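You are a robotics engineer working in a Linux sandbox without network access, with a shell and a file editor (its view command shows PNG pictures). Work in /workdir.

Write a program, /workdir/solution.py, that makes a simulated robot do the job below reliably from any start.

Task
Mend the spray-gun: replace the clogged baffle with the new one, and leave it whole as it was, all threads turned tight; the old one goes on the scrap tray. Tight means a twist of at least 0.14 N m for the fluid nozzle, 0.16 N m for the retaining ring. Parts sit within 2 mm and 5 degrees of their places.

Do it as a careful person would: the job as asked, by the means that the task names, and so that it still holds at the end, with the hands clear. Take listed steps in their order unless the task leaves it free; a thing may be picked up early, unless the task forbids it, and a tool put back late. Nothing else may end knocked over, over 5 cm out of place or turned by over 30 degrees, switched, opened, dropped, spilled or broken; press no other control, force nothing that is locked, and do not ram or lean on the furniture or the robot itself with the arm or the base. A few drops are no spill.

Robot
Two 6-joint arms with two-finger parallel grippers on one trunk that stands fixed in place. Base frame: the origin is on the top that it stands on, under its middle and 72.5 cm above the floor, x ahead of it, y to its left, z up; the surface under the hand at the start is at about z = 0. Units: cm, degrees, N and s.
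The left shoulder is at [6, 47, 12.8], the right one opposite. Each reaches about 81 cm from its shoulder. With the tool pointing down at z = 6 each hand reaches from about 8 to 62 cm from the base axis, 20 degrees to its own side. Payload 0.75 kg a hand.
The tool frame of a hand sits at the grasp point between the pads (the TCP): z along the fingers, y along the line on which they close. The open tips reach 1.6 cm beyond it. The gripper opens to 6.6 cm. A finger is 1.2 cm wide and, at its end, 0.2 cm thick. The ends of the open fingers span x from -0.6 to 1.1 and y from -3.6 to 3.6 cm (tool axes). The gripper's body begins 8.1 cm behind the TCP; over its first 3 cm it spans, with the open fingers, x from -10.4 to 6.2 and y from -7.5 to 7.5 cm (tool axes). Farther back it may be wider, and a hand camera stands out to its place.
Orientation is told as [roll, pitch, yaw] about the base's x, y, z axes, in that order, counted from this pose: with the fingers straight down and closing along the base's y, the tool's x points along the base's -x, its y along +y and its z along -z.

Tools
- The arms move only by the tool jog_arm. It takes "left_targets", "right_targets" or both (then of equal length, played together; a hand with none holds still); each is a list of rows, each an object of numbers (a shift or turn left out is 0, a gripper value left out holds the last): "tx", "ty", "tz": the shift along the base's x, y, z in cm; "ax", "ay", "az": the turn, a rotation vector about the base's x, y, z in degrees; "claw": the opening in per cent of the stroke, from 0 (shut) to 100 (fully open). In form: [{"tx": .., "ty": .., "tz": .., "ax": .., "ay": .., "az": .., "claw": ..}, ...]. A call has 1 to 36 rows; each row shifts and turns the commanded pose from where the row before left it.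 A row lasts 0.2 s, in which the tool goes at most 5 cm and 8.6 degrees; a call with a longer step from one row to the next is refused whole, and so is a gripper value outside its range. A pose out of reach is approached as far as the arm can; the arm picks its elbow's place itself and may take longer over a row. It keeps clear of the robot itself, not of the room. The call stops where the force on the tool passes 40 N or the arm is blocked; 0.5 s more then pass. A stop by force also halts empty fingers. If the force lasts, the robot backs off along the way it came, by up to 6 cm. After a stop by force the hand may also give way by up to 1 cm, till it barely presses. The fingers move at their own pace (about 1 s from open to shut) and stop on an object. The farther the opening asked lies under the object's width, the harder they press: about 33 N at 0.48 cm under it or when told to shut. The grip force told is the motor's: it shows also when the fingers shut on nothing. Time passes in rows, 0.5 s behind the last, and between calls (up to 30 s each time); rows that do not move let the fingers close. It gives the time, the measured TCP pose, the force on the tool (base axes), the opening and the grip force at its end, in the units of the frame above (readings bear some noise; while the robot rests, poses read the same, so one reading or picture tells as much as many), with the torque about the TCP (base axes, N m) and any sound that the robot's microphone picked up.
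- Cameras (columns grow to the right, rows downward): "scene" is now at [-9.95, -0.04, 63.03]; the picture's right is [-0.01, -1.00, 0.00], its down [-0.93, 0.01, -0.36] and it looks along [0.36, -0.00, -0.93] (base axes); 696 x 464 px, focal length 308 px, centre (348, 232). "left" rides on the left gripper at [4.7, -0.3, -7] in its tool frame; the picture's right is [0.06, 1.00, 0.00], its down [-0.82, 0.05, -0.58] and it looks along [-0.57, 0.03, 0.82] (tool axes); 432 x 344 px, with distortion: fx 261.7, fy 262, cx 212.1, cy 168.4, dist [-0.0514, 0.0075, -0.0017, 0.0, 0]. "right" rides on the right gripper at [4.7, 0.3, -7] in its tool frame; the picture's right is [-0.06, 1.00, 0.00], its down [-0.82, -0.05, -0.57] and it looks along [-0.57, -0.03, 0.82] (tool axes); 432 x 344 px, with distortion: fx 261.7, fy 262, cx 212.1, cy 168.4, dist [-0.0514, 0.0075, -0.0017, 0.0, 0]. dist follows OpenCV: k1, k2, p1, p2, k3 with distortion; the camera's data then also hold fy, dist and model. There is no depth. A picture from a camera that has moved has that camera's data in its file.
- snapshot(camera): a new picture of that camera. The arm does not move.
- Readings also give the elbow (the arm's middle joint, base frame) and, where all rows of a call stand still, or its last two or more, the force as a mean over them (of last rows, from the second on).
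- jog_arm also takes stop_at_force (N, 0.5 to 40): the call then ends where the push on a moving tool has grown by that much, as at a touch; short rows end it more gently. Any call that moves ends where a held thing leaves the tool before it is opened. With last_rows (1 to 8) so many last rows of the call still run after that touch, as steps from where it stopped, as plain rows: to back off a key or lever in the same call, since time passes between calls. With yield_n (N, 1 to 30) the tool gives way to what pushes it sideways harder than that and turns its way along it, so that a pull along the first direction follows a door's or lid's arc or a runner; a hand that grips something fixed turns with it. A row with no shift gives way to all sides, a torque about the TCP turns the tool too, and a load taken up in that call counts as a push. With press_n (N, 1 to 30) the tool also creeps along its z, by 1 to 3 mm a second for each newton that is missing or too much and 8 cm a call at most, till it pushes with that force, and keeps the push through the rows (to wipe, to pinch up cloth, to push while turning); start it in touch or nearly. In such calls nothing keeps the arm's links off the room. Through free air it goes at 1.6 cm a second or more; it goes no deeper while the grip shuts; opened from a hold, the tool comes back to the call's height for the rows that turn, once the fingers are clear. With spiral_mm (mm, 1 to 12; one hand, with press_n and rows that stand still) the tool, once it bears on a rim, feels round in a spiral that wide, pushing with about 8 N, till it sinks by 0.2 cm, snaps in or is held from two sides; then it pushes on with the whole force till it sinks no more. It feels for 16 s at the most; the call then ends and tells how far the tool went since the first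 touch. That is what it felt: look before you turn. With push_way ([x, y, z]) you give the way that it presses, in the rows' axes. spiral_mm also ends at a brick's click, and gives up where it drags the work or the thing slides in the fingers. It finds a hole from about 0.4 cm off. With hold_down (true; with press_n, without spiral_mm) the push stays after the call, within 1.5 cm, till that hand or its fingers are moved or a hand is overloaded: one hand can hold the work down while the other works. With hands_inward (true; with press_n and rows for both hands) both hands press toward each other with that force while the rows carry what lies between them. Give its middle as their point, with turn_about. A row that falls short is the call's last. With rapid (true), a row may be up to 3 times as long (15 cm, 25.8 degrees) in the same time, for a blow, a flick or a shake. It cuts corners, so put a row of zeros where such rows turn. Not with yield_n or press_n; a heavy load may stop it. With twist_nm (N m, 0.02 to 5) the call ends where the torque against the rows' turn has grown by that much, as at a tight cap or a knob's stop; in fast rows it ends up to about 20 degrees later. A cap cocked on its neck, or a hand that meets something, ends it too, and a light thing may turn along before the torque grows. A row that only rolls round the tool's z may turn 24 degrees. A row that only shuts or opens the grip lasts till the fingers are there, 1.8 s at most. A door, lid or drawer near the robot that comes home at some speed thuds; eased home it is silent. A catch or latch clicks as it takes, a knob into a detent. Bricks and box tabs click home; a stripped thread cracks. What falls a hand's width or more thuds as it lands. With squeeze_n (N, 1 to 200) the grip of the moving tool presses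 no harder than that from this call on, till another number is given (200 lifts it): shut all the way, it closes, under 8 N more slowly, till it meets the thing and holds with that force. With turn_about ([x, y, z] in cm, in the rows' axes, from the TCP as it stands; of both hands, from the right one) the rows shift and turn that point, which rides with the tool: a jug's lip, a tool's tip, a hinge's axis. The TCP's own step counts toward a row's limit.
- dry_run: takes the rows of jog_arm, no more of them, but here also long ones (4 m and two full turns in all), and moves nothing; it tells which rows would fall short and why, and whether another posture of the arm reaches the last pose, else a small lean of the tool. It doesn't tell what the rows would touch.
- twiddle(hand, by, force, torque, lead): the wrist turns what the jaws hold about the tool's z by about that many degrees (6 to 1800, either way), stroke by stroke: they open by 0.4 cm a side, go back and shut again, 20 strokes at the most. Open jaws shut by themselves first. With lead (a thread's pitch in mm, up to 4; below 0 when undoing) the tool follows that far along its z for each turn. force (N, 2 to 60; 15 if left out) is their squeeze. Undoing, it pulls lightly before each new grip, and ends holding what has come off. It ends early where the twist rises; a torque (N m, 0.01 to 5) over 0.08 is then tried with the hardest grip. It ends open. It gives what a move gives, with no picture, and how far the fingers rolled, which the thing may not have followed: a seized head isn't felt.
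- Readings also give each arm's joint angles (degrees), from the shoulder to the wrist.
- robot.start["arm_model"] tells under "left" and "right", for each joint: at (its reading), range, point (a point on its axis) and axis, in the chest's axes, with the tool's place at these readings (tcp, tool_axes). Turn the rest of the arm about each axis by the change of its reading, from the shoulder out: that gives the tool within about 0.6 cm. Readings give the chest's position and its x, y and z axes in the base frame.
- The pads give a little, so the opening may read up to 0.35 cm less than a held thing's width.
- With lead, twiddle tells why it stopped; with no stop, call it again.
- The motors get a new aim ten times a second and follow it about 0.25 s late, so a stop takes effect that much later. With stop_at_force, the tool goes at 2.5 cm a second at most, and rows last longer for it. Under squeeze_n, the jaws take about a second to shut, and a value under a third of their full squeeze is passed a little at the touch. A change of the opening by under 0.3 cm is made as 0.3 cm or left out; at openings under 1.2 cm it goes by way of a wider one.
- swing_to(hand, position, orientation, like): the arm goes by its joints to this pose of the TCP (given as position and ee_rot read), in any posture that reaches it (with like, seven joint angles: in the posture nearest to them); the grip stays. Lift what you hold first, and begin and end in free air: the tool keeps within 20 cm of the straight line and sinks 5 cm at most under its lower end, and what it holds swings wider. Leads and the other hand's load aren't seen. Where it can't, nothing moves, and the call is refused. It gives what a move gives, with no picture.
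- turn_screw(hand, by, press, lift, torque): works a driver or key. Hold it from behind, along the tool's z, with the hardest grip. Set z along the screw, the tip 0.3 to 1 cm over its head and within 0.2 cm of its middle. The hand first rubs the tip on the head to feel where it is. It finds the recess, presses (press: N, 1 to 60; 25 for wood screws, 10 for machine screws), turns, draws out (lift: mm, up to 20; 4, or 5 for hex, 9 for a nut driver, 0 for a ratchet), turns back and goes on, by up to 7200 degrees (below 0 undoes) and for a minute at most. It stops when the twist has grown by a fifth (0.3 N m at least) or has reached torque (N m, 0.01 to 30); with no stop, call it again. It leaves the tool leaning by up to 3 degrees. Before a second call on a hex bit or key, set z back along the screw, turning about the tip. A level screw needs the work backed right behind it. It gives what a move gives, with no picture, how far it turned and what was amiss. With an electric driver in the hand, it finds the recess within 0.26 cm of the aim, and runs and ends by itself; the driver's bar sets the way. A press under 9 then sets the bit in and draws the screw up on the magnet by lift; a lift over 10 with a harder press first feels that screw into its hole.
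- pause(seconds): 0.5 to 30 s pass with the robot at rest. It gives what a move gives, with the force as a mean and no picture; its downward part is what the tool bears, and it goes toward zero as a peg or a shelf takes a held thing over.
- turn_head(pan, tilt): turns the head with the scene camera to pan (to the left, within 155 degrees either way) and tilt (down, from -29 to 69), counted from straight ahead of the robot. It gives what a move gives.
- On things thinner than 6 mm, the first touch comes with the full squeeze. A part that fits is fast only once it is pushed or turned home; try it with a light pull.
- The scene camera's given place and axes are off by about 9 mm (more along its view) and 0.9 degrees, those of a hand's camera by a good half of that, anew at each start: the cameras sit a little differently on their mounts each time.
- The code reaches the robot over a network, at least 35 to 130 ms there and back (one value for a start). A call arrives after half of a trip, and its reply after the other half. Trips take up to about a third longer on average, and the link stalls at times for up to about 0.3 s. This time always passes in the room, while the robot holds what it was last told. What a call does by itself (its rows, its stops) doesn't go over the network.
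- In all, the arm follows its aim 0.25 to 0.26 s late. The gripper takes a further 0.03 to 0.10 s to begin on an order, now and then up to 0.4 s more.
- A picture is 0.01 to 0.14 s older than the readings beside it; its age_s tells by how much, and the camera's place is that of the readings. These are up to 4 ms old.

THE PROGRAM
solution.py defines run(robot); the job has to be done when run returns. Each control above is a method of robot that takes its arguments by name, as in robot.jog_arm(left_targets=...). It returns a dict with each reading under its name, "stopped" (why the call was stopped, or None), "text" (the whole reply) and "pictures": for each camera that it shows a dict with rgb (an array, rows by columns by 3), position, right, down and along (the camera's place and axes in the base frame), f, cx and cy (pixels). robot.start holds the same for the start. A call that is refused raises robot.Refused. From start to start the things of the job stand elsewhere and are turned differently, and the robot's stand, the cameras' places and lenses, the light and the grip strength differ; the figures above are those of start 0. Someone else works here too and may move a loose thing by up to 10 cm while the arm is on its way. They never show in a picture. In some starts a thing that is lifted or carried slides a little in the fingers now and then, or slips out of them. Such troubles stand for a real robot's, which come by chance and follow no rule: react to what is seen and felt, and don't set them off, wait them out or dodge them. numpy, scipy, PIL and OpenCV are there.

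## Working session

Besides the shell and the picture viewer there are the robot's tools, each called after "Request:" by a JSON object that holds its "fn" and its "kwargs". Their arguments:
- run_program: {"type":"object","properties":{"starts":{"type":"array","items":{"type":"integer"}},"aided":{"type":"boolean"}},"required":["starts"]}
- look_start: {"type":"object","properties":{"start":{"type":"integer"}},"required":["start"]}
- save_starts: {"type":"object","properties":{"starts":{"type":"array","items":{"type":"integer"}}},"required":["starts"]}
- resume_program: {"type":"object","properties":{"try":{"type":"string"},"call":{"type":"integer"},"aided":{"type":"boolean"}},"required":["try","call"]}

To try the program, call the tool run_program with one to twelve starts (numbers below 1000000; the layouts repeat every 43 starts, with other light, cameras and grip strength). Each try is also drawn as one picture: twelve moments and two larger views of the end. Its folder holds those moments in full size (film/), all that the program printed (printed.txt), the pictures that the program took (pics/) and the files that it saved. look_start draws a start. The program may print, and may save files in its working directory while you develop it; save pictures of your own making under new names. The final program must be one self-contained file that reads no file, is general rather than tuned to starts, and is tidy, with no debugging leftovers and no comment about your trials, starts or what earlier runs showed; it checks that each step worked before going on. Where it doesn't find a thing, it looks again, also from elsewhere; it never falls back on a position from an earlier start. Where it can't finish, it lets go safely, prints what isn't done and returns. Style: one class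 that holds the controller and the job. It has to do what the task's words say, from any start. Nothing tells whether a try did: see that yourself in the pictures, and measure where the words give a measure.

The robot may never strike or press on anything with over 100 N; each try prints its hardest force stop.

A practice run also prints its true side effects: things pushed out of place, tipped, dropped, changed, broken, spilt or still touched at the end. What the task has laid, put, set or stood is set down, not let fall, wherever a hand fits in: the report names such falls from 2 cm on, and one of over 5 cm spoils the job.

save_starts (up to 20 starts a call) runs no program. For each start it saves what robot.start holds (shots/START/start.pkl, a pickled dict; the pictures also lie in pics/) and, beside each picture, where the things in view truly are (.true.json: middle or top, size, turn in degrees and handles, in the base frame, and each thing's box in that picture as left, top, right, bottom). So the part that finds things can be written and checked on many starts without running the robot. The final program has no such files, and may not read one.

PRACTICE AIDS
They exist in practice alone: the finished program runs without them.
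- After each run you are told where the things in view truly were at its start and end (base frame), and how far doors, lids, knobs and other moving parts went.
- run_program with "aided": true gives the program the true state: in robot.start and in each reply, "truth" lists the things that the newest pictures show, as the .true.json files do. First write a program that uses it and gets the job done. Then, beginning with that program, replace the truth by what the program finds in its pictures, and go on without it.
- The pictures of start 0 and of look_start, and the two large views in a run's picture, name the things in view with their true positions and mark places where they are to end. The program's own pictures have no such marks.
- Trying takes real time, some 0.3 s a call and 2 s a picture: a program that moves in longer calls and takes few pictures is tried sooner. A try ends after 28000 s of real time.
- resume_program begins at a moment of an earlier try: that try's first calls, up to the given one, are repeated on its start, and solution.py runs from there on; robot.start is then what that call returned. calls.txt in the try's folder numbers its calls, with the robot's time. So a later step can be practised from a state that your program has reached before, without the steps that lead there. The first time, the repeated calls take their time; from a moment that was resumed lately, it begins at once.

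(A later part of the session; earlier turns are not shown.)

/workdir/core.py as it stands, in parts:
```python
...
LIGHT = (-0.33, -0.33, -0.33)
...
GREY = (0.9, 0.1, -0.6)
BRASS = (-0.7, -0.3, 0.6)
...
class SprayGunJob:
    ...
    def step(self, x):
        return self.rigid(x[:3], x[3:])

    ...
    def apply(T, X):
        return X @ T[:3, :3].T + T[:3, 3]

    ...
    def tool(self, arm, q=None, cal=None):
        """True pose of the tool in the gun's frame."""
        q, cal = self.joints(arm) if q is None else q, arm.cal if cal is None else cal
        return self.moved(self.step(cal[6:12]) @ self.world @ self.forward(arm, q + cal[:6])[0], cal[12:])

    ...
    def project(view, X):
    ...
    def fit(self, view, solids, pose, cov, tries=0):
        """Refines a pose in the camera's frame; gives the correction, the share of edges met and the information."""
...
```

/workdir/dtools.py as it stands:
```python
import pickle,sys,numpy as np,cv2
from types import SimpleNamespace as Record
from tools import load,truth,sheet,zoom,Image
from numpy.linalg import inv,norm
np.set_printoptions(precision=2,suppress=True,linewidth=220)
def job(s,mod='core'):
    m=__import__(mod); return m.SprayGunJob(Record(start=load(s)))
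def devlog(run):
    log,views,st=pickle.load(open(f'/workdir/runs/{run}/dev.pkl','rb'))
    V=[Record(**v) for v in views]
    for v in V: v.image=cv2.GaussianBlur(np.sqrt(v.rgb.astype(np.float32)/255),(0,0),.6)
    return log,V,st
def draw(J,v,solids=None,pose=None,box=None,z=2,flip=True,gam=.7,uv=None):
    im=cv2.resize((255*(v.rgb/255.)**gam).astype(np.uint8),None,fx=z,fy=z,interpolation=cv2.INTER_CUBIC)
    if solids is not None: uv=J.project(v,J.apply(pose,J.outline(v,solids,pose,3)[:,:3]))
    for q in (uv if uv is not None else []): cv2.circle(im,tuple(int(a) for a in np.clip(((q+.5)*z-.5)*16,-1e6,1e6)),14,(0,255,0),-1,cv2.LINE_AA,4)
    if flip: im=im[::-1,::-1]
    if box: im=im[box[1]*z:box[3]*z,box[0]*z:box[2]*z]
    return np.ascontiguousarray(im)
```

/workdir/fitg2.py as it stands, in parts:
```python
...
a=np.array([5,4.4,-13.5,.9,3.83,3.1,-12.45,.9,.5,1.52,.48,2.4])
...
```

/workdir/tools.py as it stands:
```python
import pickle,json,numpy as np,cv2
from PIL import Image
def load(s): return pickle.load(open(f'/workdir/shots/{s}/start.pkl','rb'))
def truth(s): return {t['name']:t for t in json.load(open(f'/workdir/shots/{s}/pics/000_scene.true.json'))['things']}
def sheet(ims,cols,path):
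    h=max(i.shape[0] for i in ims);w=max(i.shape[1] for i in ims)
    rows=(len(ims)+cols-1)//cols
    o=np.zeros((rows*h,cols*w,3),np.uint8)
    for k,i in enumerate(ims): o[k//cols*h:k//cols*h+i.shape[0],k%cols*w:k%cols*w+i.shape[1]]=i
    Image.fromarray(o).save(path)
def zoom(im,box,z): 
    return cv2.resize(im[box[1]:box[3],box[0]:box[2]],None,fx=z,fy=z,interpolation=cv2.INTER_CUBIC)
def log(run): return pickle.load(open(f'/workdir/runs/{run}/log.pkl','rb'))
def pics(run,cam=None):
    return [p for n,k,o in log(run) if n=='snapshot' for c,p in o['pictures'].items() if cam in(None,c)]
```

```bash
cd /workdir && cat > t1.py <<'E'
from dtools import *
J=job(6); log,V,st=devlog('012_start6')
print(len(V))
for i,v in enumerate(V): print(i,v.n,v.tool[:3,3],'yaw %.0f'%np.degrees(np.arctan2(-v.tool[1,0],-v.tool[0,0])),'gap',v.gap)
sheet([draw(J,V[i],z=1) for i in (2,3,4,5,6,7,20,21,22,30,31,44)],4,'tmp/a.png')
E
python3 t1.py | awk 'NR<60'; head -30 runs/012_start6/log.txt
```

```text
104
0 3 [-3.15 19.31 16.51] yaw -90 gap 6.59
1 4 [-3.16 19.31 16.5 ] yaw -90 gap 6.59
2 7 [ 0.01  4.05 21.78] yaw -90 gap 6.59
3 9 [ 0.05  2.84 20.13] yaw -90 gap 6.59
4 12 [-3.79 -0.14 22.93] yaw 0 gap 6.59
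5 15 [ 0.22 -5.13 20.92] yaw 80 gap 6.59
6 18 [ 0.21  2.   20.06] yaw -90 gap 6.59
7 20 [ 0.18  0.19 19.18] yaw -90 gap 6.59
8 26 [-0.1  -0.22 13.31] yaw 80 gap 4.58
9 32 [-0.08 -0.12 13.41] yaw 79 gap 4.54
10 39 [-0.12 -0.36 13.66] yaw 80 gap 4.54
11 44 [-0.09 -0.26 13.73] yaw 79 gap 4.54
12 52 [-0.11 -0.32 13.9 ] yaw 80 gap 4.54
13 59 [-0.1  -0.2  13.97] yaw 80 gap 4.54
14 63 [-0.08 -0.06 14.6 ] yaw 80 gap 4.54
15 66 [ 0.09 -0.08 21.8 ] yaw -90 gap 4.54
16 68 [-6.84 20.91  4.99] yaw -90 gap 4.54
17 75 [-6.87 20.94  2.47] yaw -90 gap 4.54
18 78 [-6.89 20.91  2.48] yaw -90 gap 6.59
19 80 [-6.96 21.28  5.48] yaw -90 gap 6.59
20 82 [-6.93 20.98 10.47] yaw -90 gap 6.59
21 85 [ 0.21  0.1  19.92] yaw -90 gap 4.61
22 90 [ 0.06  0.07 16.23] yaw -90 gap 4.61
23 92 [ 0.03  0.09 16.28] yaw -90 gap 2.88
24 94 [-0.07  0.22 19.45] yaw -90 gap 2.88
25 96 [-0.05  0.24 21.85] yaw -90 gap 2.88
26 98 [-6.87 13.86  5.23] yaw -90 gap 2.88
27 106 [-6.77 13.98  2.34] yaw -90 gap 2.88
28 109 [-6.67 14.05  2.34] yaw -90 gap 6.59
29 111 [-6.81 14.14  5.38] yaw -90 gap 6.59
30 113 [-7.22 14.17 10.38] yaw -90 gap 6.59
31 127 [-0.12 -0.32 15.84] yaw 80 gap 1.95
32 133 [-0.12 -0.4  15.81] yaw 80 gap 1.95
33 138 [-0.07 -0.08 15.91] yaw 80 gap 1.92
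34 148 [-0.09 -0.28 16.02] yaw 80 gap 1.92
35 158 [-0.09 -0.27 15.99] yaw 80 gap 1.92
36 167 [-0.05 -0.16 16.29] yaw 79 gap 1.95
37 171 [ 0.01 -0.1  16.98] yaw 80 gap 1.95
38 174 [ 0.25 -0.14 22.  ] yaw -90 gap 1.95
39 176 [ 0.48 26.09  4.34] yaw -90 gap 1.95
40 186 [ 0.19 26.    1.86] yaw -90 gap 1.95
41 189 [ 0.2  25.97  1.87] yaw -90 gap 6.56
42 191 [-0.1  26.03  4.97] yaw -90 gap 6.56
43 193 [ 0.19 25.99  9.97] yaw -90 gap 6.56
44 196 [-0.25 -0.09 19.85] yaw -90 gap 6.56
45 198 [-7.08  0.78 12.99] yaw -10 gap 6.56
46 200 [ 0.3   6.6  14.85] yaw -91 gap 6.56
47 203 [ 0.13 -0.02 20.02] yaw -90 gap 4.58
48 209 [ 0.16  0.01 14.83] yaw -90 gap 4.58
49 211 [ 0.09 -0.03 14.94] yaw -90 gap 2.98
50 213 [ 0.11 -0.05 18.33] yaw -90 gap 2.98
51 215 [ 0.21  0.05 22.03] yaw -90 gap 2.98
52 217 [ 0.43 19.87  4.24] yaw -90 gap 2.98
53 226 [ 0.34 20.01  1.78] yaw -90 gap 2.98
54 229 [ 0.53 20.1   1.82] yaw -90 gap 6.59
55 231 [ 0.21 20.3   4.87] yaw -90 gap 6.59
56 233 [ 0.11 19.92  9.98] yaw -90 gap 6.59
57 236 [ 0.15  0.05 19.57] yaw -90 gap 6.59
(np.float64(0.9827553385239736), array([-0.15,  0.04,  0.54, -0.18,  0.3 ,  0.52])) (np.float64(0.9814805791475115), array([0.  , 0.  , 0.  , 0.01, 0.09, 0.02]))
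0.6722364801132232 [ 0.41  0.01  0.04 -2.46  0.46 -0.86 -0.9  -0.39  0.    0.03 -0.05 -0.18 -0.01 -0.    0.    0.08 -0.11 -0.02]
0.6526506446140112 [ 0.33 -0.1   0.07 -2.59  0.48 -1.4  -0.96 -0.4   0.01  0.05 -0.06  0.24 -0.01  0.    0.02  0.12 -0.11 -0.02]
0.4464830700169302 [ 0.19 -0.45  0.36 -2.59  0.46 -2.25 -0.95 -0.55 -0.01 -0.02  0.03  0.89  0.02  0.01  0.02 -0.04 -0.06 -0.09]
0.49814449046233034 [ 0.09  0.39 -0.92 -2.7   0.67 -2.26 -1.32 -0.12 -0.03 -0.01  0.11  0.81 -0.01  0.06 -0.02 -0.27 -0.12 -0.05]
0.6520809914145025 [ 0.13  0.36 -0.99 -2.63  1.02 -2.24 -1.22 -0.32 -0.08 -0.09  0.07  0.94 -0.03 -0.04 -0.09 -0.09 -0.19  0.04]
0.7078240676542844 [ 0.03  0.5  -1.09 -2.51  0.95 -2.28 -1.29 -0.17 -0.04  0.02  0.06  0.85 -0.03  0.02 -0.05 -0.07 -0.2   0.04]
lag [-0.04 -0.07 -0.33 -0.15  0.15 -0.02  0.05 -0.86 -0.38 -0.06 -0.25  0.02  0.12  0.83  0.23  0.14  0.21  0.17]
23 ready t 33.5 p [-0.   -0.01 13.22] zax [ 0.28 -0.54] yaw -100.4 F [2.9, -3.9, 2.1] Tz 0.02 gap 6.02 0.0
24 grip t 35.0 p [-0.08 -0.04 13.18] zax [ 0.18 -0.53] yaw -100.3 F [3.3, -3.5, 5.1] Tz -0.08 gap 4.58 33.3
25 turned t 40.4 p [-0.11 -0.12 13.27] zax [0.27 0.06] yaw 79.6 F [1.6, -3.0, -2.1] Tz -0.02 gap 4.58 33.0
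       retaining ring [27.0, 4.0, 12.8] yaw 90.0 tilt 0 [10.9, 14.8]
29 ready t 48.2 p [-0.   -0.12 13.33] zax [ 0.31 -0.35] yaw -100.3 F [2.8, -5.3, 2.2] Tz -0.01 gap 5.98 0.1
30 grip t 49.9 p [-0.1  -0.15 13.28] zax [ 0.19 -0.43] yaw -100.4 F [0.0, -3.7, 0.3] Tz 0.03 gap 4.54 32.3
31 turned t 55.3 p [-0.07  0.01 13.36] zax [0.06 0.11] yaw 79.3 F [0.3, -1.7, 1.5] Tz -0.06 gap 4.54 33.1
       retaining ring [27.0, 4.0, 12.9] yaw -88.0 tilt 0 [11.0, 14.9]
36 ready t 63.9 p [-0.01  0.1  13.5 ] zax [-0.24  0.75] yaw -100.3 F [-2.8, 7.2, -2.7] Tz -0.02 gap 5.95 0.0
37 grip t 65.4 p [-0.04  0.08 13.51] zax [-0.24  0.74] yaw -100.3 F [-3.4, 6.4, 0.2] Tz -0.01 gap 4.54 33.1
38 turned t 70.8 p [-0.14 -0.2  13.61] zax [-0.19 -0.26] yaw 79.4 F [2.6, -5.8, 0.2] Tz -0.07 gap 4.54 33.1
       retaining ring [27.0, 4.0, 13.0] yaw 92.0 tilt 0 [11.1, 15.0]
41 ready t 77.8 p [ 0.08  0.07 13.6 ] zax [0.21 0.26] yaw -99.8 F [1.8, -2.8, -1.3] Tz 0.02 gap 6.05 0.1
42 grip t 79.5 p [-0.07  0.01 13.61] zax [-0.03  0.11] yaw -100.3 F [-0.1, -2.0, 0.1] Tz 0.01 gap 4.54 33.1
43 turned t 85.0 p [-0.1  -0.12 13.7 ] zax [ 0.01 -0.29] yaw 79.3 F [1.2, -3.2, 0.0] Tz -0.05 gap 4.54 32.8
       retaining ring [27.0, 4.0, 13.1] yaw -87.0 tilt 0 [11.2, 15.1]
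49 ready t 94.5 p [-0.03  0.09 13.65] zax [-0.04  0.71] yaw -100.1 F [-2.3, 5.9, -2.7] Tz -0.04 gap 6.05 0.0
50 grip t 96.2 p [-0.07  0.05 13.74] zax [-0.14  0.72] yaw -100.1 F [-2.0, 3.1, 0.7] Tz 0.0 gap 4.54 33.2
51 turned t 101.7 p [-0.13 -0.19 13.85] zax [-0.07 -0.29] yaw 79.8 F [3.3, -5.8, -0.3] Tz -0.05 gap 4.54 33.1
       retaining ring [27.0, 4.0, 13.2] yaw 94.0 tilt 0 [11.3, 15.2]
56 ready t 110.3 p [-0.02 -0.07 13.86] zax [ 0.23 -0.23] yaw -100.2 F [2.8, -5.8, 1.1] Tz 0.03 gap 6.05 0.1
57 grip t 112.0 p [-0.09 -0.02 13.88] zax [ 0.05 -0.11] yaw -100.2 F [1.5, -5.6, -0.6] Tz 0.03 gap 4.54 32.5
```

View /workdir/tmp/a.png

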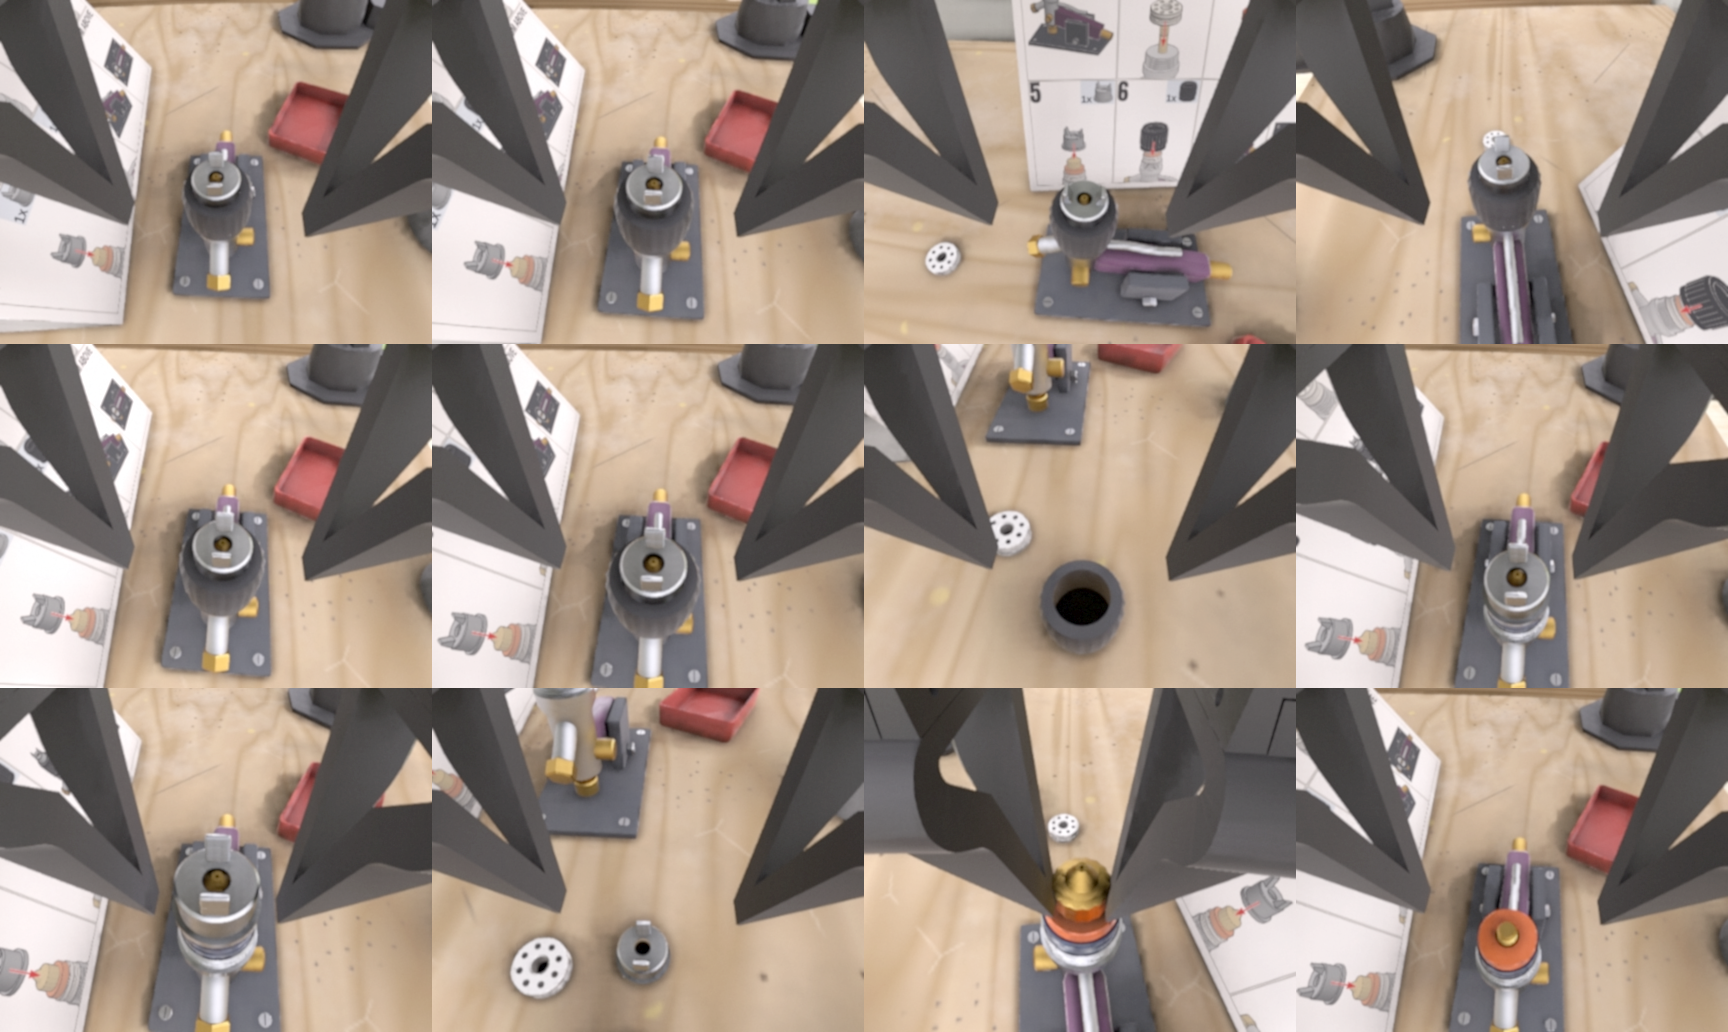

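```bash
cd /workdir && cat > t1.py <<'E'
from dtools import *
J=job(6); log,V,st=devlog('012_start6')
for i,v in enumerate(V):
    if i>56: print(i,v.n,v.tool[:3,3],'yaw %.0f'%np.degrees(np.arctan2(-v.tool[1,0],-v.tool[0,0])),'gap',v.gap)
def crop(v,X,r=70,z=3):
    uv=J.project(v,J.apply(inv(v.tool@v.mount),np.array(X,float)))
    im=cv2.getRectSubPix((255*(v.rgb/255.)**.7).astype(np.uint8),(2*r,2*r),tuple(float(a) for a in uv))
    return cv2.resize(im,None,fx=z,fy=z,interpolation=cv2.INTER_CUBIC)[::-1,::-1]
sheet([crop(V[i],(0,0,12.5)) for i in (44,45,46,48,57,58,59,61,70,71,72,73)],4,'tmp/a.png')
E
python3 t1.py
```

```text
57 236 [ 0.15  0.05 19.57] yaw -90 gap 6.59
58 238 [-6.85  0.84 13.35] yaw -10 gap 6.59
59 240 [-0.02  6.56 14.74] yaw -90 gap 6.59
60 243 [ 0.21 -0.15 19.95] yaw -90 gap 4.86
61 246 [ 0.11  0.1  13.68] yaw -90 gap 4.86
62 248 [ 0.06  0.11 13.72] yaw -90 gap 3.26
63 250 [ 0.05  0.16 17.11] yaw -90 gap 3.26
64 252 [-0.06  0.15 22.04] yaw -90 gap 3.26
65 254 [-7.63 27.05  4.28] yaw -90 gap 3.26
66 263 [-7.77 26.91  1.78] yaw -90 gap 3.26
67 266 [-7.78 27.02  1.82] yaw -90 gap 6.59
68 268 [-7.74 27.05  4.85] yaw -90 gap 6.59
69 270 [-7.91 26.92  9.75] yaw -90 gap 6.59
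70 273 [ 0.28 -0.07 19.79] yaw -90 gap 6.59
71 275 [-6.93  0.85 13.08] yaw -10 gap 6.59
72 277 [-0.05  6.57 15.02] yaw -90 gap 6.59
73 280 [-12.     0.75   8.91] yaw -10 gap 6.59
74 283 [-0.05 15.53 11.29] yaw -91 gap 5.38
75 288 [-0.07 15.8   1.83] yaw -90 gap 5.38
76 290 [-0.14 15.73  1.88] yaw -90 gap 0.0
77 292 [-0.03  0.24 21.69] yaw -90 gap 0.0
78 300 [ 0.16  0.05 17.11] yaw -90 gap 0.0
79 306 [ 0.05  0.04 16.57] yaw -90 gap 0.0
80 308 [ 0.28  0.11 15.93] yaw -90 gap 4.86
81 310 [-0.08  0.17 21.11] yaw -90 gap 4.86
82 312 [ 0.52 19.91 11.14] yaw -90 gap 5.18
83 318 [ 0.37 20.03  1.79] yaw -90 gap 5.18
84 320 [ 0.24 20.    1.78] yaw -90 gap 2.98
85 322 [ 0.15 -0.02 21.54] yaw -90 gap 2.98
86 331 [ 0.12  0.02 17.13] yaw -90 gap 2.98
87 336 [ 0.2   0.17 16.59] yaw -90 gap 2.98
88 338 [ 0.18  0.2  16.36] yaw -90 gap 4.58
89 340 [ 0.09  0.22 21.03] yaw -90 gap 4.58
90 342 [ 0.2  25.94 11.41] yaw -90 gap 4.19
91 347 [ 0.16 25.94  1.76] yaw -90 gap 4.19
92 349 [-0.07 25.95  1.73] yaw -90 gap 1.92
93 351 [ 0.54  0.16 21.82] yaw -90 gap 1.92
94 363 [ 0.17  0.03 17.13] yaw -90 gap 1.92
95 371 [ 0.01 -0.07 16.08] yaw -90 gap 1.92
96 373 [-1.7  -0.31 16.12] yaw 2 gap 0.0
97 378 [-1.31 -0.2  16.57] yaw -101 gap 0.0
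98 389 [ 0.08  0.07 15.96] yaw -100 gap 0.93
99 398 [-0.1   0.77 16.07] yaw -99 gap 0.0
100 410 [ 0.   -0.28 15.89] yaw -99 gap 0.93
101 419 [-0.06  0.82 15.83] yaw -99 gap 0.0
102 439 [-0.51  0.16 16.23] yaw -100 gap 0.0
103 451 [-0.22  0.83 15.88] yaw -99 gap 0.0
```

View /workdir/tmp/a.png

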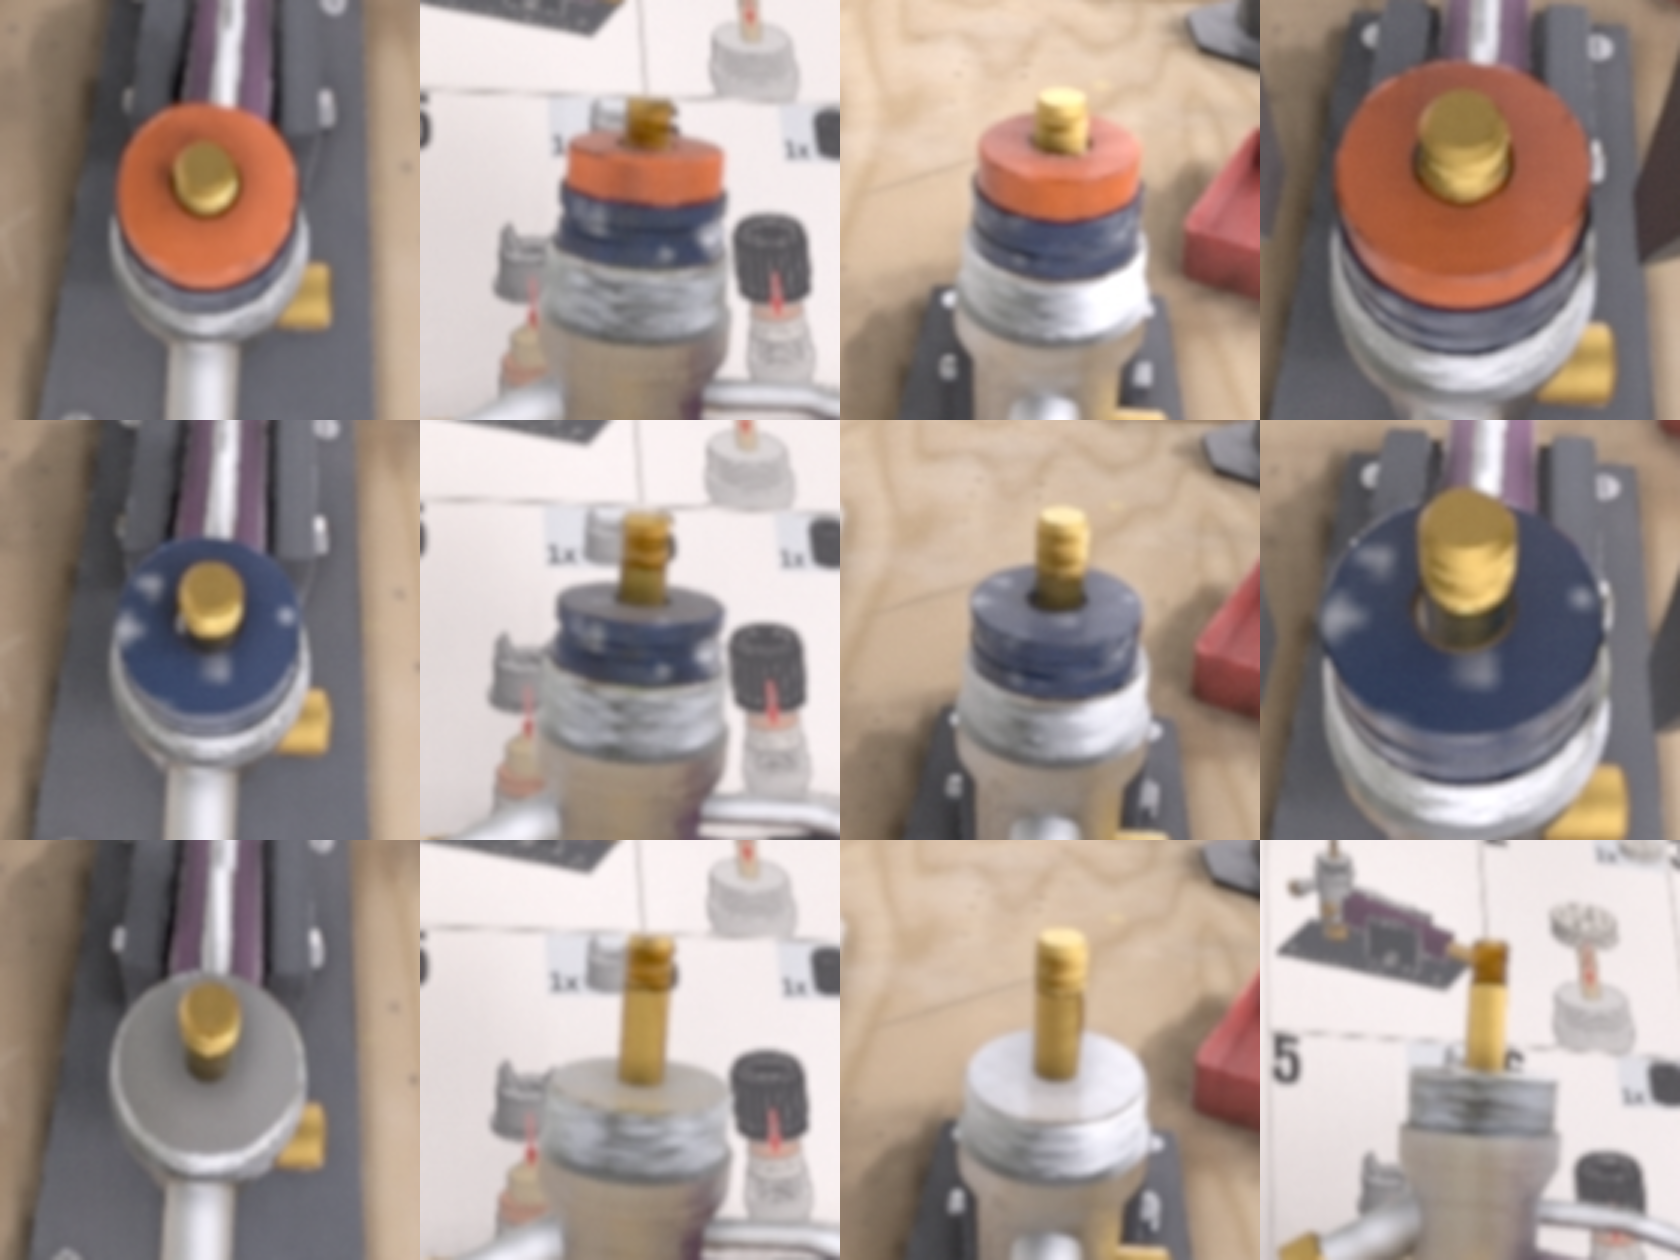

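```bash
cd /workdir && cat fitg2.py; cat > t1.py <<'E'
from dtools import *
J=job(6); log,V,st=devlog('012_start6')
sheet([draw(J,V[i],z=2) for i in (4,45,73,46)],2,'tmp/a.png')
E
python3 t1.py
```

```text
from fitg import *
from base import Kin
import fitg
X={(s,k):x for s,k,x in pickle.load(open('tmp/x.pkl','rb'))}
S=[0,1,4,12];KS={}
for s in S:
    st=load(s);KS[s]=Kin(st['arm_model']['left'],np.array(st['chest position']));g=truth(s)['air cap']['centre']
    for d in data:
        if d['s']==s:
            d['G']=mat(np.eye(3),[g[0],g[1],0]);d['read']=d['G']@d['tool'];d['x']=X[s,d['k']];d['e']=np.zeros(6)
            d['q']=KS[s].ik(d['read'][:3,3],d['read'][:3,:3],np.array([75,0,90,0,90,0.]))
            d['M0']=d['M']
a=np.array([5,4.4,-13.5,.9,3.83,3.1,-12.45,.9,.5,1.52,.48,2.4])
P={s:np.zeros(18) for s in S}; tip=np.zeros(3)
def campose(d,v,tip,e):
    p,R,_=KS[d['s']].fk(d['q']+v[:6]); 
    return delta(v[6:12])@inv(d['G'])@mat(R,p)@delta(e)@mat(np.eye(3),tip)@d['M0']@delta(v[12:18])
SP=np.r_[[2]*6,.2,.2,.2,.3,.3,.3,.03,.03,.03,.2,.2,.2];SE=np.array([.03,.03,.03,.1,.1,.1])
na=len(a);N=na+3+18*4+6*len(data)
def step(use):
    global a,tip
    H=np.zeros((N,N));b=np.zeros(N);rs=[]
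    for i,d in enumerate(data):
        j=na+3+18*S.index(d['s']);k=na+3+72+6*i
        H[k:k+6,k:k+6]+=np.diag(1/SE**2);b[k:k+6]+=d['e']/SE**2
        if not use(d): continue
        t,n,ok,eye=d['obs'];T0=campose(d,P[d['s']],tip,d['e'])
        v=np.r_[tip,P[d['s']],d['e']];B=np.array([undelta(inv(T0)@campose(d,w[3:21],w[:3],w[21:]))/1e-3 for w in v+1e-3*np.eye(27)]).T
        f=lambda v:((proj(d['p'],ap(inv(T0@delta(v[:6])),np.vstack(model(v[6:],eye))[:,:3]))-t)*n).sum(1)[ok]
        v=np.r_[np.zeros(6),a];r=f(v);J=np.array([(f(v+1e-3*u)-r)/1e-3 for u in np.eye(len(v))]).T;w=1/(1+(r/d.get('sg',.6))**2)
        J=np.c_[J[:,6:],J[:,:6]@B];ix=np.r_[0:na+3,j:j+18,k:k+6]
        H[np.ix_(ix,ix)]+=J.T@(w[:,None]*J);b[ix]+=J.T@(w*r);rs.append(r)
    for m,s in enumerate(S):
        j=na+3+18*m;H[j:j+18,j:j+18]+=np.diag(1/SP**2);b[j:j+18]+=P[s]/SP**2
    H[:na+3,:na+3]+=np.eye(na+3)*10; H[na+2,na+2]+=1e4
    dx=-np.linalg.solve(H,b);a=a+dx[:na];tip=tip+dx[na:na+3]
    for m,s in enumerate(S):P[s]=P[s]+dx[na+3+18*m:na+21+18*m]
    for i,d in enumerate(data):d['e']=d['e']+dx[na+75+6*i:na+81+6*i]
    return np.median(np.abs(np.concatenate(rs)))
def observe(d,rng):
    d['x']=undelta(inv(d['tool'])@campose(d,P[d['s']],tip,d['e'])@inv(d['M']))
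    C,uv,n,ok,eye=setup(d,a);off,e=search(d['p'],uv,n,rng,C[:,6:]);d['obs']=(uv+off[:,None]*n,n,ok&(e>.02),eye);d['sg']=max(.5,rng/6)
for d in data: d['sc']=refine(d,a,(3,2));d['sg']=5
for it in range(3): m=step(lambda d:d['sc']>.56)
for rng in (12,12,8,6,4,3,3,2,2,2,2):
    for d in data: observe(d,rng)
    m=step(lambda d:True);m=step(lambda d:True)
print(m,dict(zip(names,a.round(3).tolist())),tip)
for s in S: print(s,P[s])
print(np.array([d['e'] for d in data]).std(0))
ims=[]
for i in (0,15,19,23*2+16,23*3+18,23*3+22):
    d=data[i];observe(d,2);C,uv,n,ok,eye=setup(d,a);ims.append(draw(d['p'],uv[ok],(100,94,370,344),2))
sheet(ims,3,'tmp/a.png')
pickle.dump([(d['s'],d['k'],campose(d,P[d['s']],tip,d['e'])) for d in data],open('tmp/poses.pkl','wb'))
```

View /workdir/tmp/a.png

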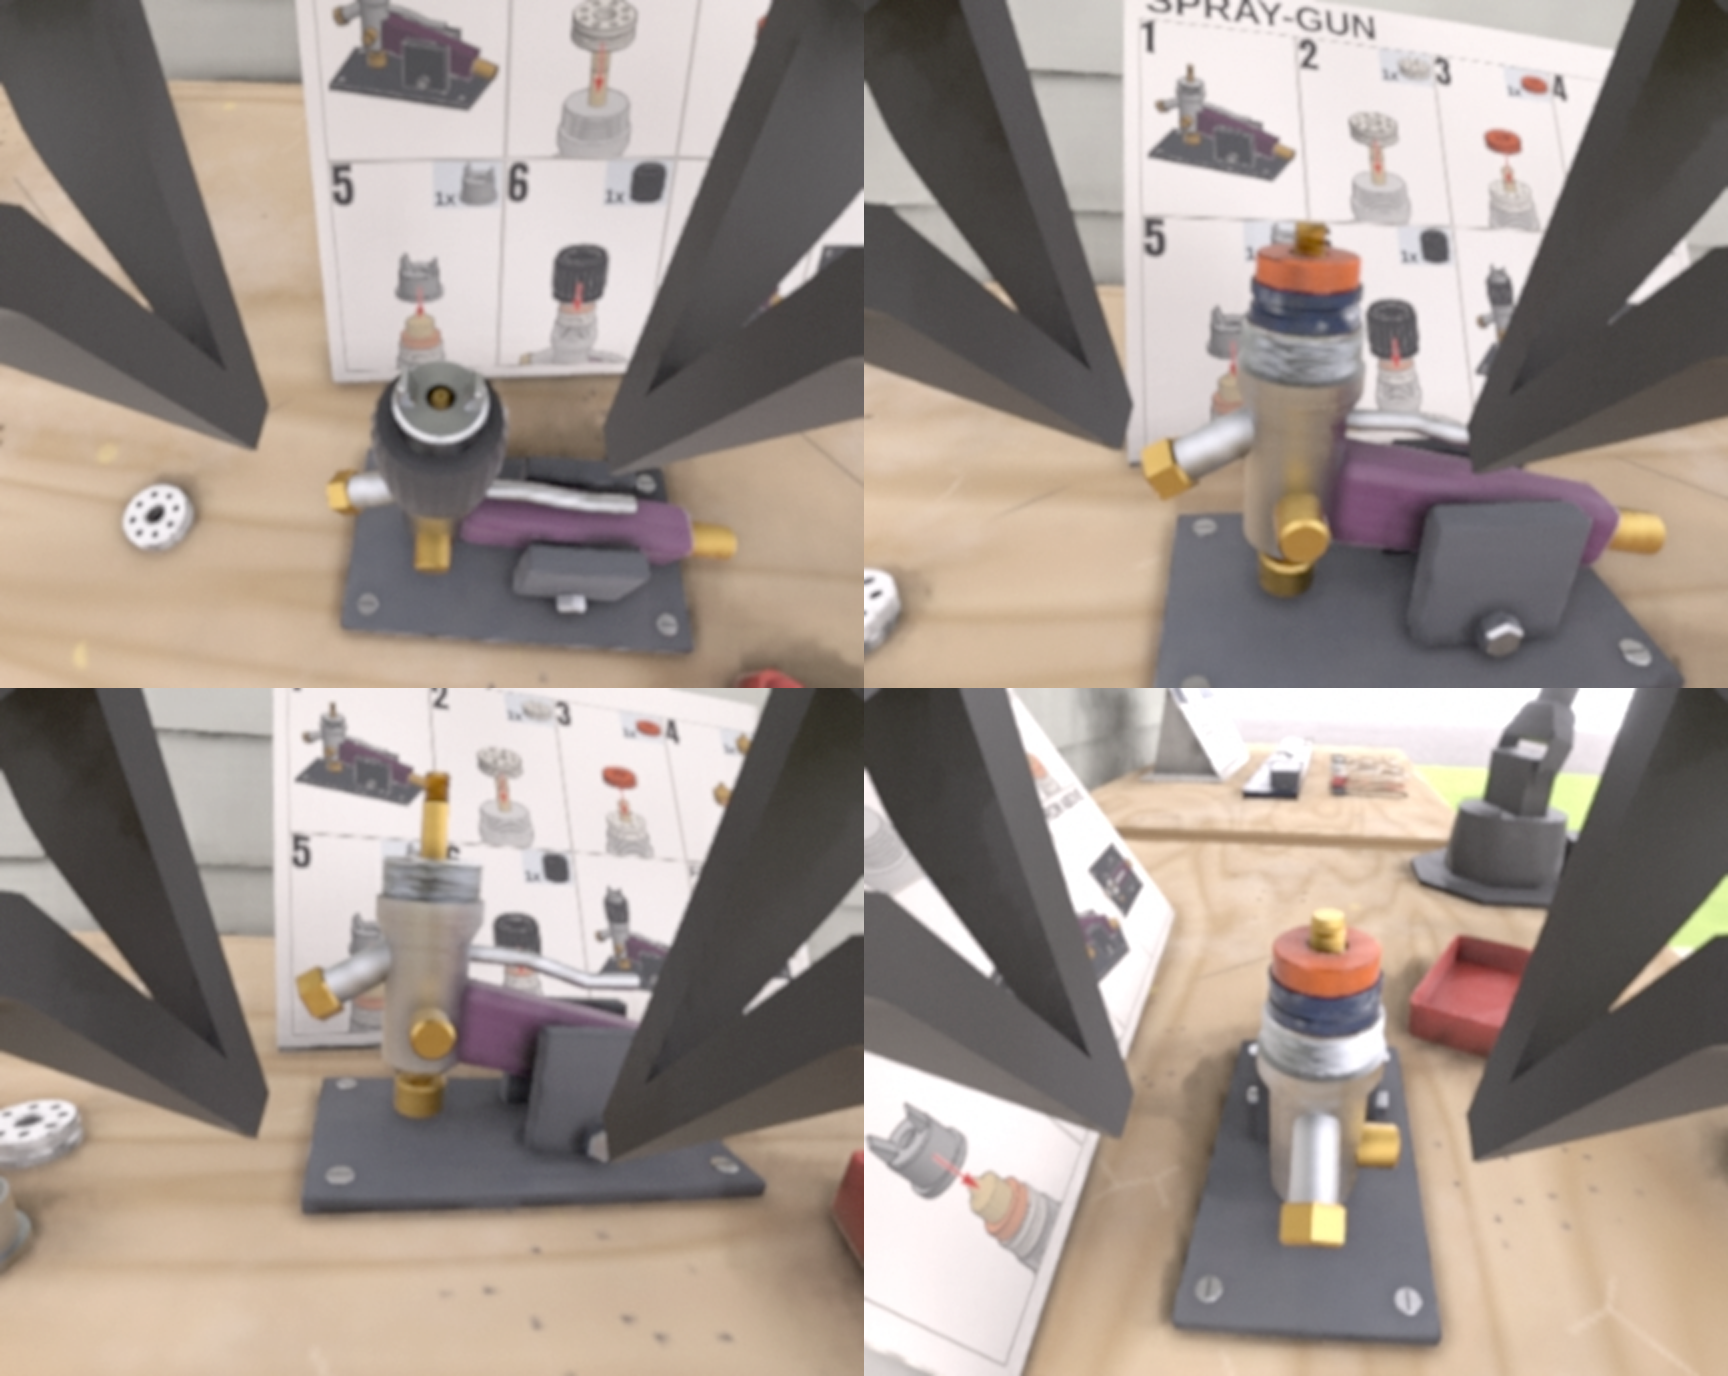

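```bash
cd /workdir && cat > t1.py <<'E'
from dtools import *
import core
from core import *
J=job(6); log,V,st=devlog('012_start6')
def ray(v,uv):
    K=np.array([[v.focal[0],0,v.centre[0]],[0,v.focal[1],v.centre[1]],[0,0,1]])
    p=cv2.undistortPoints(np.array(uv,float).reshape(-1,1,2),K,np.array(v.dist,float)).reshape(-1,2)
    return np.c_[p,np.ones(len(p))]
L,B=J.lathe,J.box
S=[(B((-5,5),(-13.5,4.4),(0,.8)),GREY)]+[(L((.49,.95),at=(x,y),n=12),LIGHT) for x in(-3.8,3.8) for y in(3.15,-12.3)]+[(X, None) for X in (B((-3.2, 3.2), (-11.5, -5), (.7, 6)), B((-1.5, 1.5), (-16, 0), (3, 8)), B((-1, 1), (0, 6), (5, 9)), B((-3.5, 0), (-1, 1), (4, 6.5)), L((1.7, 3), (2, 11)))]+[(L((.48,13.9),(.48,14.7)),BRASS)]
ims=[]
for i,off,pts in ((73,(0,688),[(0,(298,985),(322,966),(345,1005),(320,1020),(335,975),(378,945),(345,1000),(385,975),(383,1040),(466,1000),(378,900),(484,900),(383,868),(482,868),(468,955),(540,962),(640,980),(394,1080),(443,1110)),(-3.3,(432,1040),(411,1040)),(-1.1,(465,980),(458,1062))]),
  (45,(864,0),[(-1.1,(1345,445),(1338,540),(1620,510),(1595,565)),(0,(1615,510),(1665,520),(1660,550)),(-3,(1430,503),(1590,503),(1560,645),(1410,645)),(-3.3,(1303,540))])):
    v=V[i];P=inv(v.tool@v.mount);x,sc,_=J.fit(v,S,P,np.diag(np.array([.5,.5,.5,1.5,1.5,1.5])**2),20);P=P@J.step(x);print(i,x,sc)
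    ims.append(draw(J,v,S,P));C=inv(P)
    for g in pts:
        for X,Y in g[1:]:
            d=C[:3,:3]@ray(v,[(431-(X-off[0])/2,343-(Y-off[1])/2)])[0];t=(g[0]-C[0,3])/d[0];print((X,Y),C[:3,3]+t*d)
sheet(ims,2,'tmp/a.png')
E
python3 t1.py
```

```text
73 [ 0.31 -0.07  0.09  0.71  0.01  0.55] 0.6583208804987961
(298, 985) [0.   4.86 6.93]
(322, 966) [0.   3.92 7.71]
(345, 1005) [0.   3.04 6.15]
(320, 1020) [0.   4.03 5.5 ]
(335, 975) [0.   3.42 7.37]
(378, 945) [0.   1.77 8.6 ]
(345, 1000) [0.   3.04 6.36]
(385, 975) [0.   1.46 7.42]
(383, 1040) [0.   1.48 4.67]
(466, 1000) [ 0.   -1.88  6.46]
(378, 900) [ 0.    1.8  10.32]
(484, 900) [ 0.   -2.29 10.5 ]
(383, 868) [ 0.    1.64 11.49]
(482, 868) [ 0.   -2.11 11.69]
(468, 955) [ 0.   -1.82  8.33]
(540, 962) [ 0.   -4.84  8.14]
(640, 980) [ 0.   -9.37  7.53]
(394, 1080) [0.   0.98 2.86]
(443, 1110) [ 0.   -1.22  1.41]
(432, 1040) [-3.3  -0.12  5.89]
(411, 1040) [-3.3   0.62  5.88]
(465, 980) [-1.1  -1.56  7.56]
(458, 1062) [-1.1  -1.53  4.16]
45 [ 0.22  0.07 -0.05  0.97 -0.68  0.66] 0.5792641281300935
(1345, 445) [-1.1  -1.56  8.  ]
(1338, 540) [-1.1  -1.68  4.22]
(1620, 510) [ -1.1  -12.42   5.  ]
(1595, 565) [ -1.1  -12.15   2.4 ]
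(1615, 510) [  0.   -13.32   4.12]
(1665, 520) [  0.   -15.92   3.47]
(1660, 550) [ -0.   -16.26   1.88]
(1430, 503) [-3.   -3.84  7.12]
(1590, 503) [-3.   -9.25  6.89]
(1560, 645) [-3.   -9.94  0.58]
(1410, 645) [-3.   -4.1   1.23]
(1303, 540) [-3.3  -0.04  6.19]
```

```bash
cd /workdir && cat > t1.py <<'E'
from dtools import *
J=job(12); log,V,st=devlog('009_start12')
for i,v in enumerate(V):
    print(i,v.n,v.tool[:3,3],'yaw %.0f'%np.degrees(np.arctan2(-v.tool[1,0],-v.tool[0,0])),'gap',v.gap)
J=job(6); log,V,st=devlog('012_start6')
def crop(v,X,r=70,z=3):
    uv=J.project(v,J.apply(inv(v.tool@v.mount),np.array(X,float)))
    im=cv2.getRectSubPix((255*(v.rgb/255.)**.7).astype(np.uint8),(2*r,2*r),tuple(float(a) for a in uv))
    return cv2.resize(im,None,fx=z,fy=z,interpolation=cv2.INTER_CUBIC)[::-1,::-1]
sheet([crop(V[i],J.apply(V[i].tool,np.array([0,0,1.])),r=105,z=2) for i in (15,16,17,18,25,26,27,28,38,39,40,41,51,52,53,54)],4,'tmp/a.png')
E
python3 t1.py | tail -n 70
```

```text
3 9 [-0.19  2.78 20.22] yaw -90 gap 6.6
4 12 [-3.78 -0.3  23.05] yaw 0 gap 6.6
5 15 [ 0.09 -4.81 20.7 ] yaw 80 gap 6.6
6 18 [-0.23  1.88 19.96] yaw -90 gap 6.6
7 25 [ 0.05  0.05 13.42] yaw 80 gap 4.56
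8 34 [ 0.06  0.02 13.57] yaw 80 gap 4.54
9 48 [ 0.04 -0.   13.99] yaw 80 gap 4.58
10 62 [ 0.11  0.18 14.09] yaw 80 gap 4.54
11 78 [ 0.06  0.09 13.98] yaw 80 gap 4.56
12 93 [-0.02  0.16 14.75] yaw 80 gap 4.54
13 96 [ 0.02 -0.05 21.97] yaw -89 gap 4.54
14 98 [-6.16 20.29  3.94] yaw -91 gap 4.54
15 100 [-6.08 19.97  2.28] yaw -90 gap 4.54
16 104 [-6.19 19.92  5.48] yaw -90 gap 6.6
17 106 [-6.08 20.02 10.15] yaw -90 gap 6.6
18 109 [-0.34 -0.34 21.62] yaw -90 gap 6.6
19 111 [-2.94 -0.62 21.71] yaw -0 gap 6.6
20 113 [-7.08  1.11 15.1 ] yaw -11 gap 6.6
21 115 [-0.03  6.5  17.35] yaw -90 gap 6.6
22 118 [-0.08 -0.33 19.98] yaw -90 gap 4.9
23 120 [-0.1  -0.05 16.05] yaw -90 gap 4.9
24 122 [-0.11 -0.04 15.86] yaw -90 gap 3.29
25 124 [-0.17  0.08 19.49] yaw -90 gap 2.81
26 126 [-0.31  0.03 21.87] yaw -90 gap 2.81
27 128 [ 0.94 20.19  4.51] yaw -91 gap 2.81
28 130 [ 0.75 19.99  2.17] yaw -90 gap 2.81
29 134 [ 0.71 20.05  5.75] yaw -90 gap 6.6
30 136 [ 0.81 19.98 10.44] yaw -90 gap 6.6
31 139 [-0.2  -0.18 20.64] yaw -90 gap 6.6
32 141 [-2.86 -0.55 20.75] yaw -0 gap 6.6
33 143 [-7.3   1.21 14.47] yaw -11 gap 6.6
34 145 [ 0.11  6.57 16.57] yaw -90 gap 6.6
35 160 [ 0.08  0.25 15.78] yaw 80 gap 1.96
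36 172 [ 0.05  0.21 16.55] yaw 80 gap 1.95
37 175 [ 0.13  0.01 21.6 ] yaw -90 gap 0.0
38 177 [ 7.54 19.93  3.76] yaw -91 gap 0.0
39 179 [ 7.65 20.06  1.75] yaw -90 gap 0.0
40 183 [ 7.4  20.34  4.48] yaw -90 gap 6.58
41 185 [ 8.06 19.92  9.78] yaw -90 gap 6.58
42 188 [-0.14 -0.17 20.02] yaw -90 gap 6.58
43 190 [-2.88 -0.31 19.77] yaw -1 gap 6.58
44 192 [-7.41  1.06 13.42] yaw -11 gap 6.58
45 194 [-0.25  6.78 15.14] yaw -89 gap 6.58
46 197 [ 0.01 -0.37 19.8 ] yaw -90 gap 4.58
47 207 [-0.16 -0.11 14.66] yaw -90 gap 4.58
48 209 [-0.09 -0.16 14.58] yaw -90 gap 3.27
49 211 [ 0.02  0.35 16.84] yaw -90 gap 1.93
50 213 [-0.28  0.08 19.05] yaw -90 gap 0.0
51 215 [-3.1  14.17  3.55] yaw -90 gap 0.0
52 217 [-3.27 13.93  1.76] yaw -90 gap 0.0
53 221 [-3.39 14.07  4.98] yaw -90 gap 6.6
54 223 [-3.04 13.95  9.93] yaw -90 gap 6.6
55 226 [-0.18 -0.22 19.64] yaw -90 gap 6.6
56 228 [-2.87 -0.39 19.81] yaw -0 gap 6.6
57 230 [-7.17  1.56 12.86] yaw -10 gap 6.6
58 232 [ 0.25  6.31 15.68] yaw -90 gap 6.6
59 235 [-0.06 -0.09 19.8 ] yaw -90 gap 4.9
60 240 [-0.1  -0.06 13.64] yaw -90 gap 4.9
61 242 [-0.06 -0.06 13.68] yaw -90 gap 3.19
62 244 [-0.06  0.39 15.57] yaw -90 gap 2.9
63 246 [-0.38 -0.17 21.78] yaw -90 gap 0.0
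64 248 [ 3.68 14.33  3.62] yaw -90 gap 0.0
65 250 [ 4.32 13.58  3.01] yaw -90 gap 0.0
66 254 [ 3.57 14.07  4.41] yaw -90 gap 6.6
67 256 [ 3.8  13.93  9.93] yaw -90 gap 6.6
68 259 [ 0.04 -0.1  19.81] yaw -90 gap 6.6
69 261 [-2.85 -0.22 20.06] yaw -0 gap 6.6
70 263 [-7.2   1.14 12.92] yaw -10 gap 6.6
71 265 [ 0.09  6.63 15.36] yaw -90 gap 6.6
72 268 [-12.05   0.68   9.41] yaw -10 gap 6.6
```

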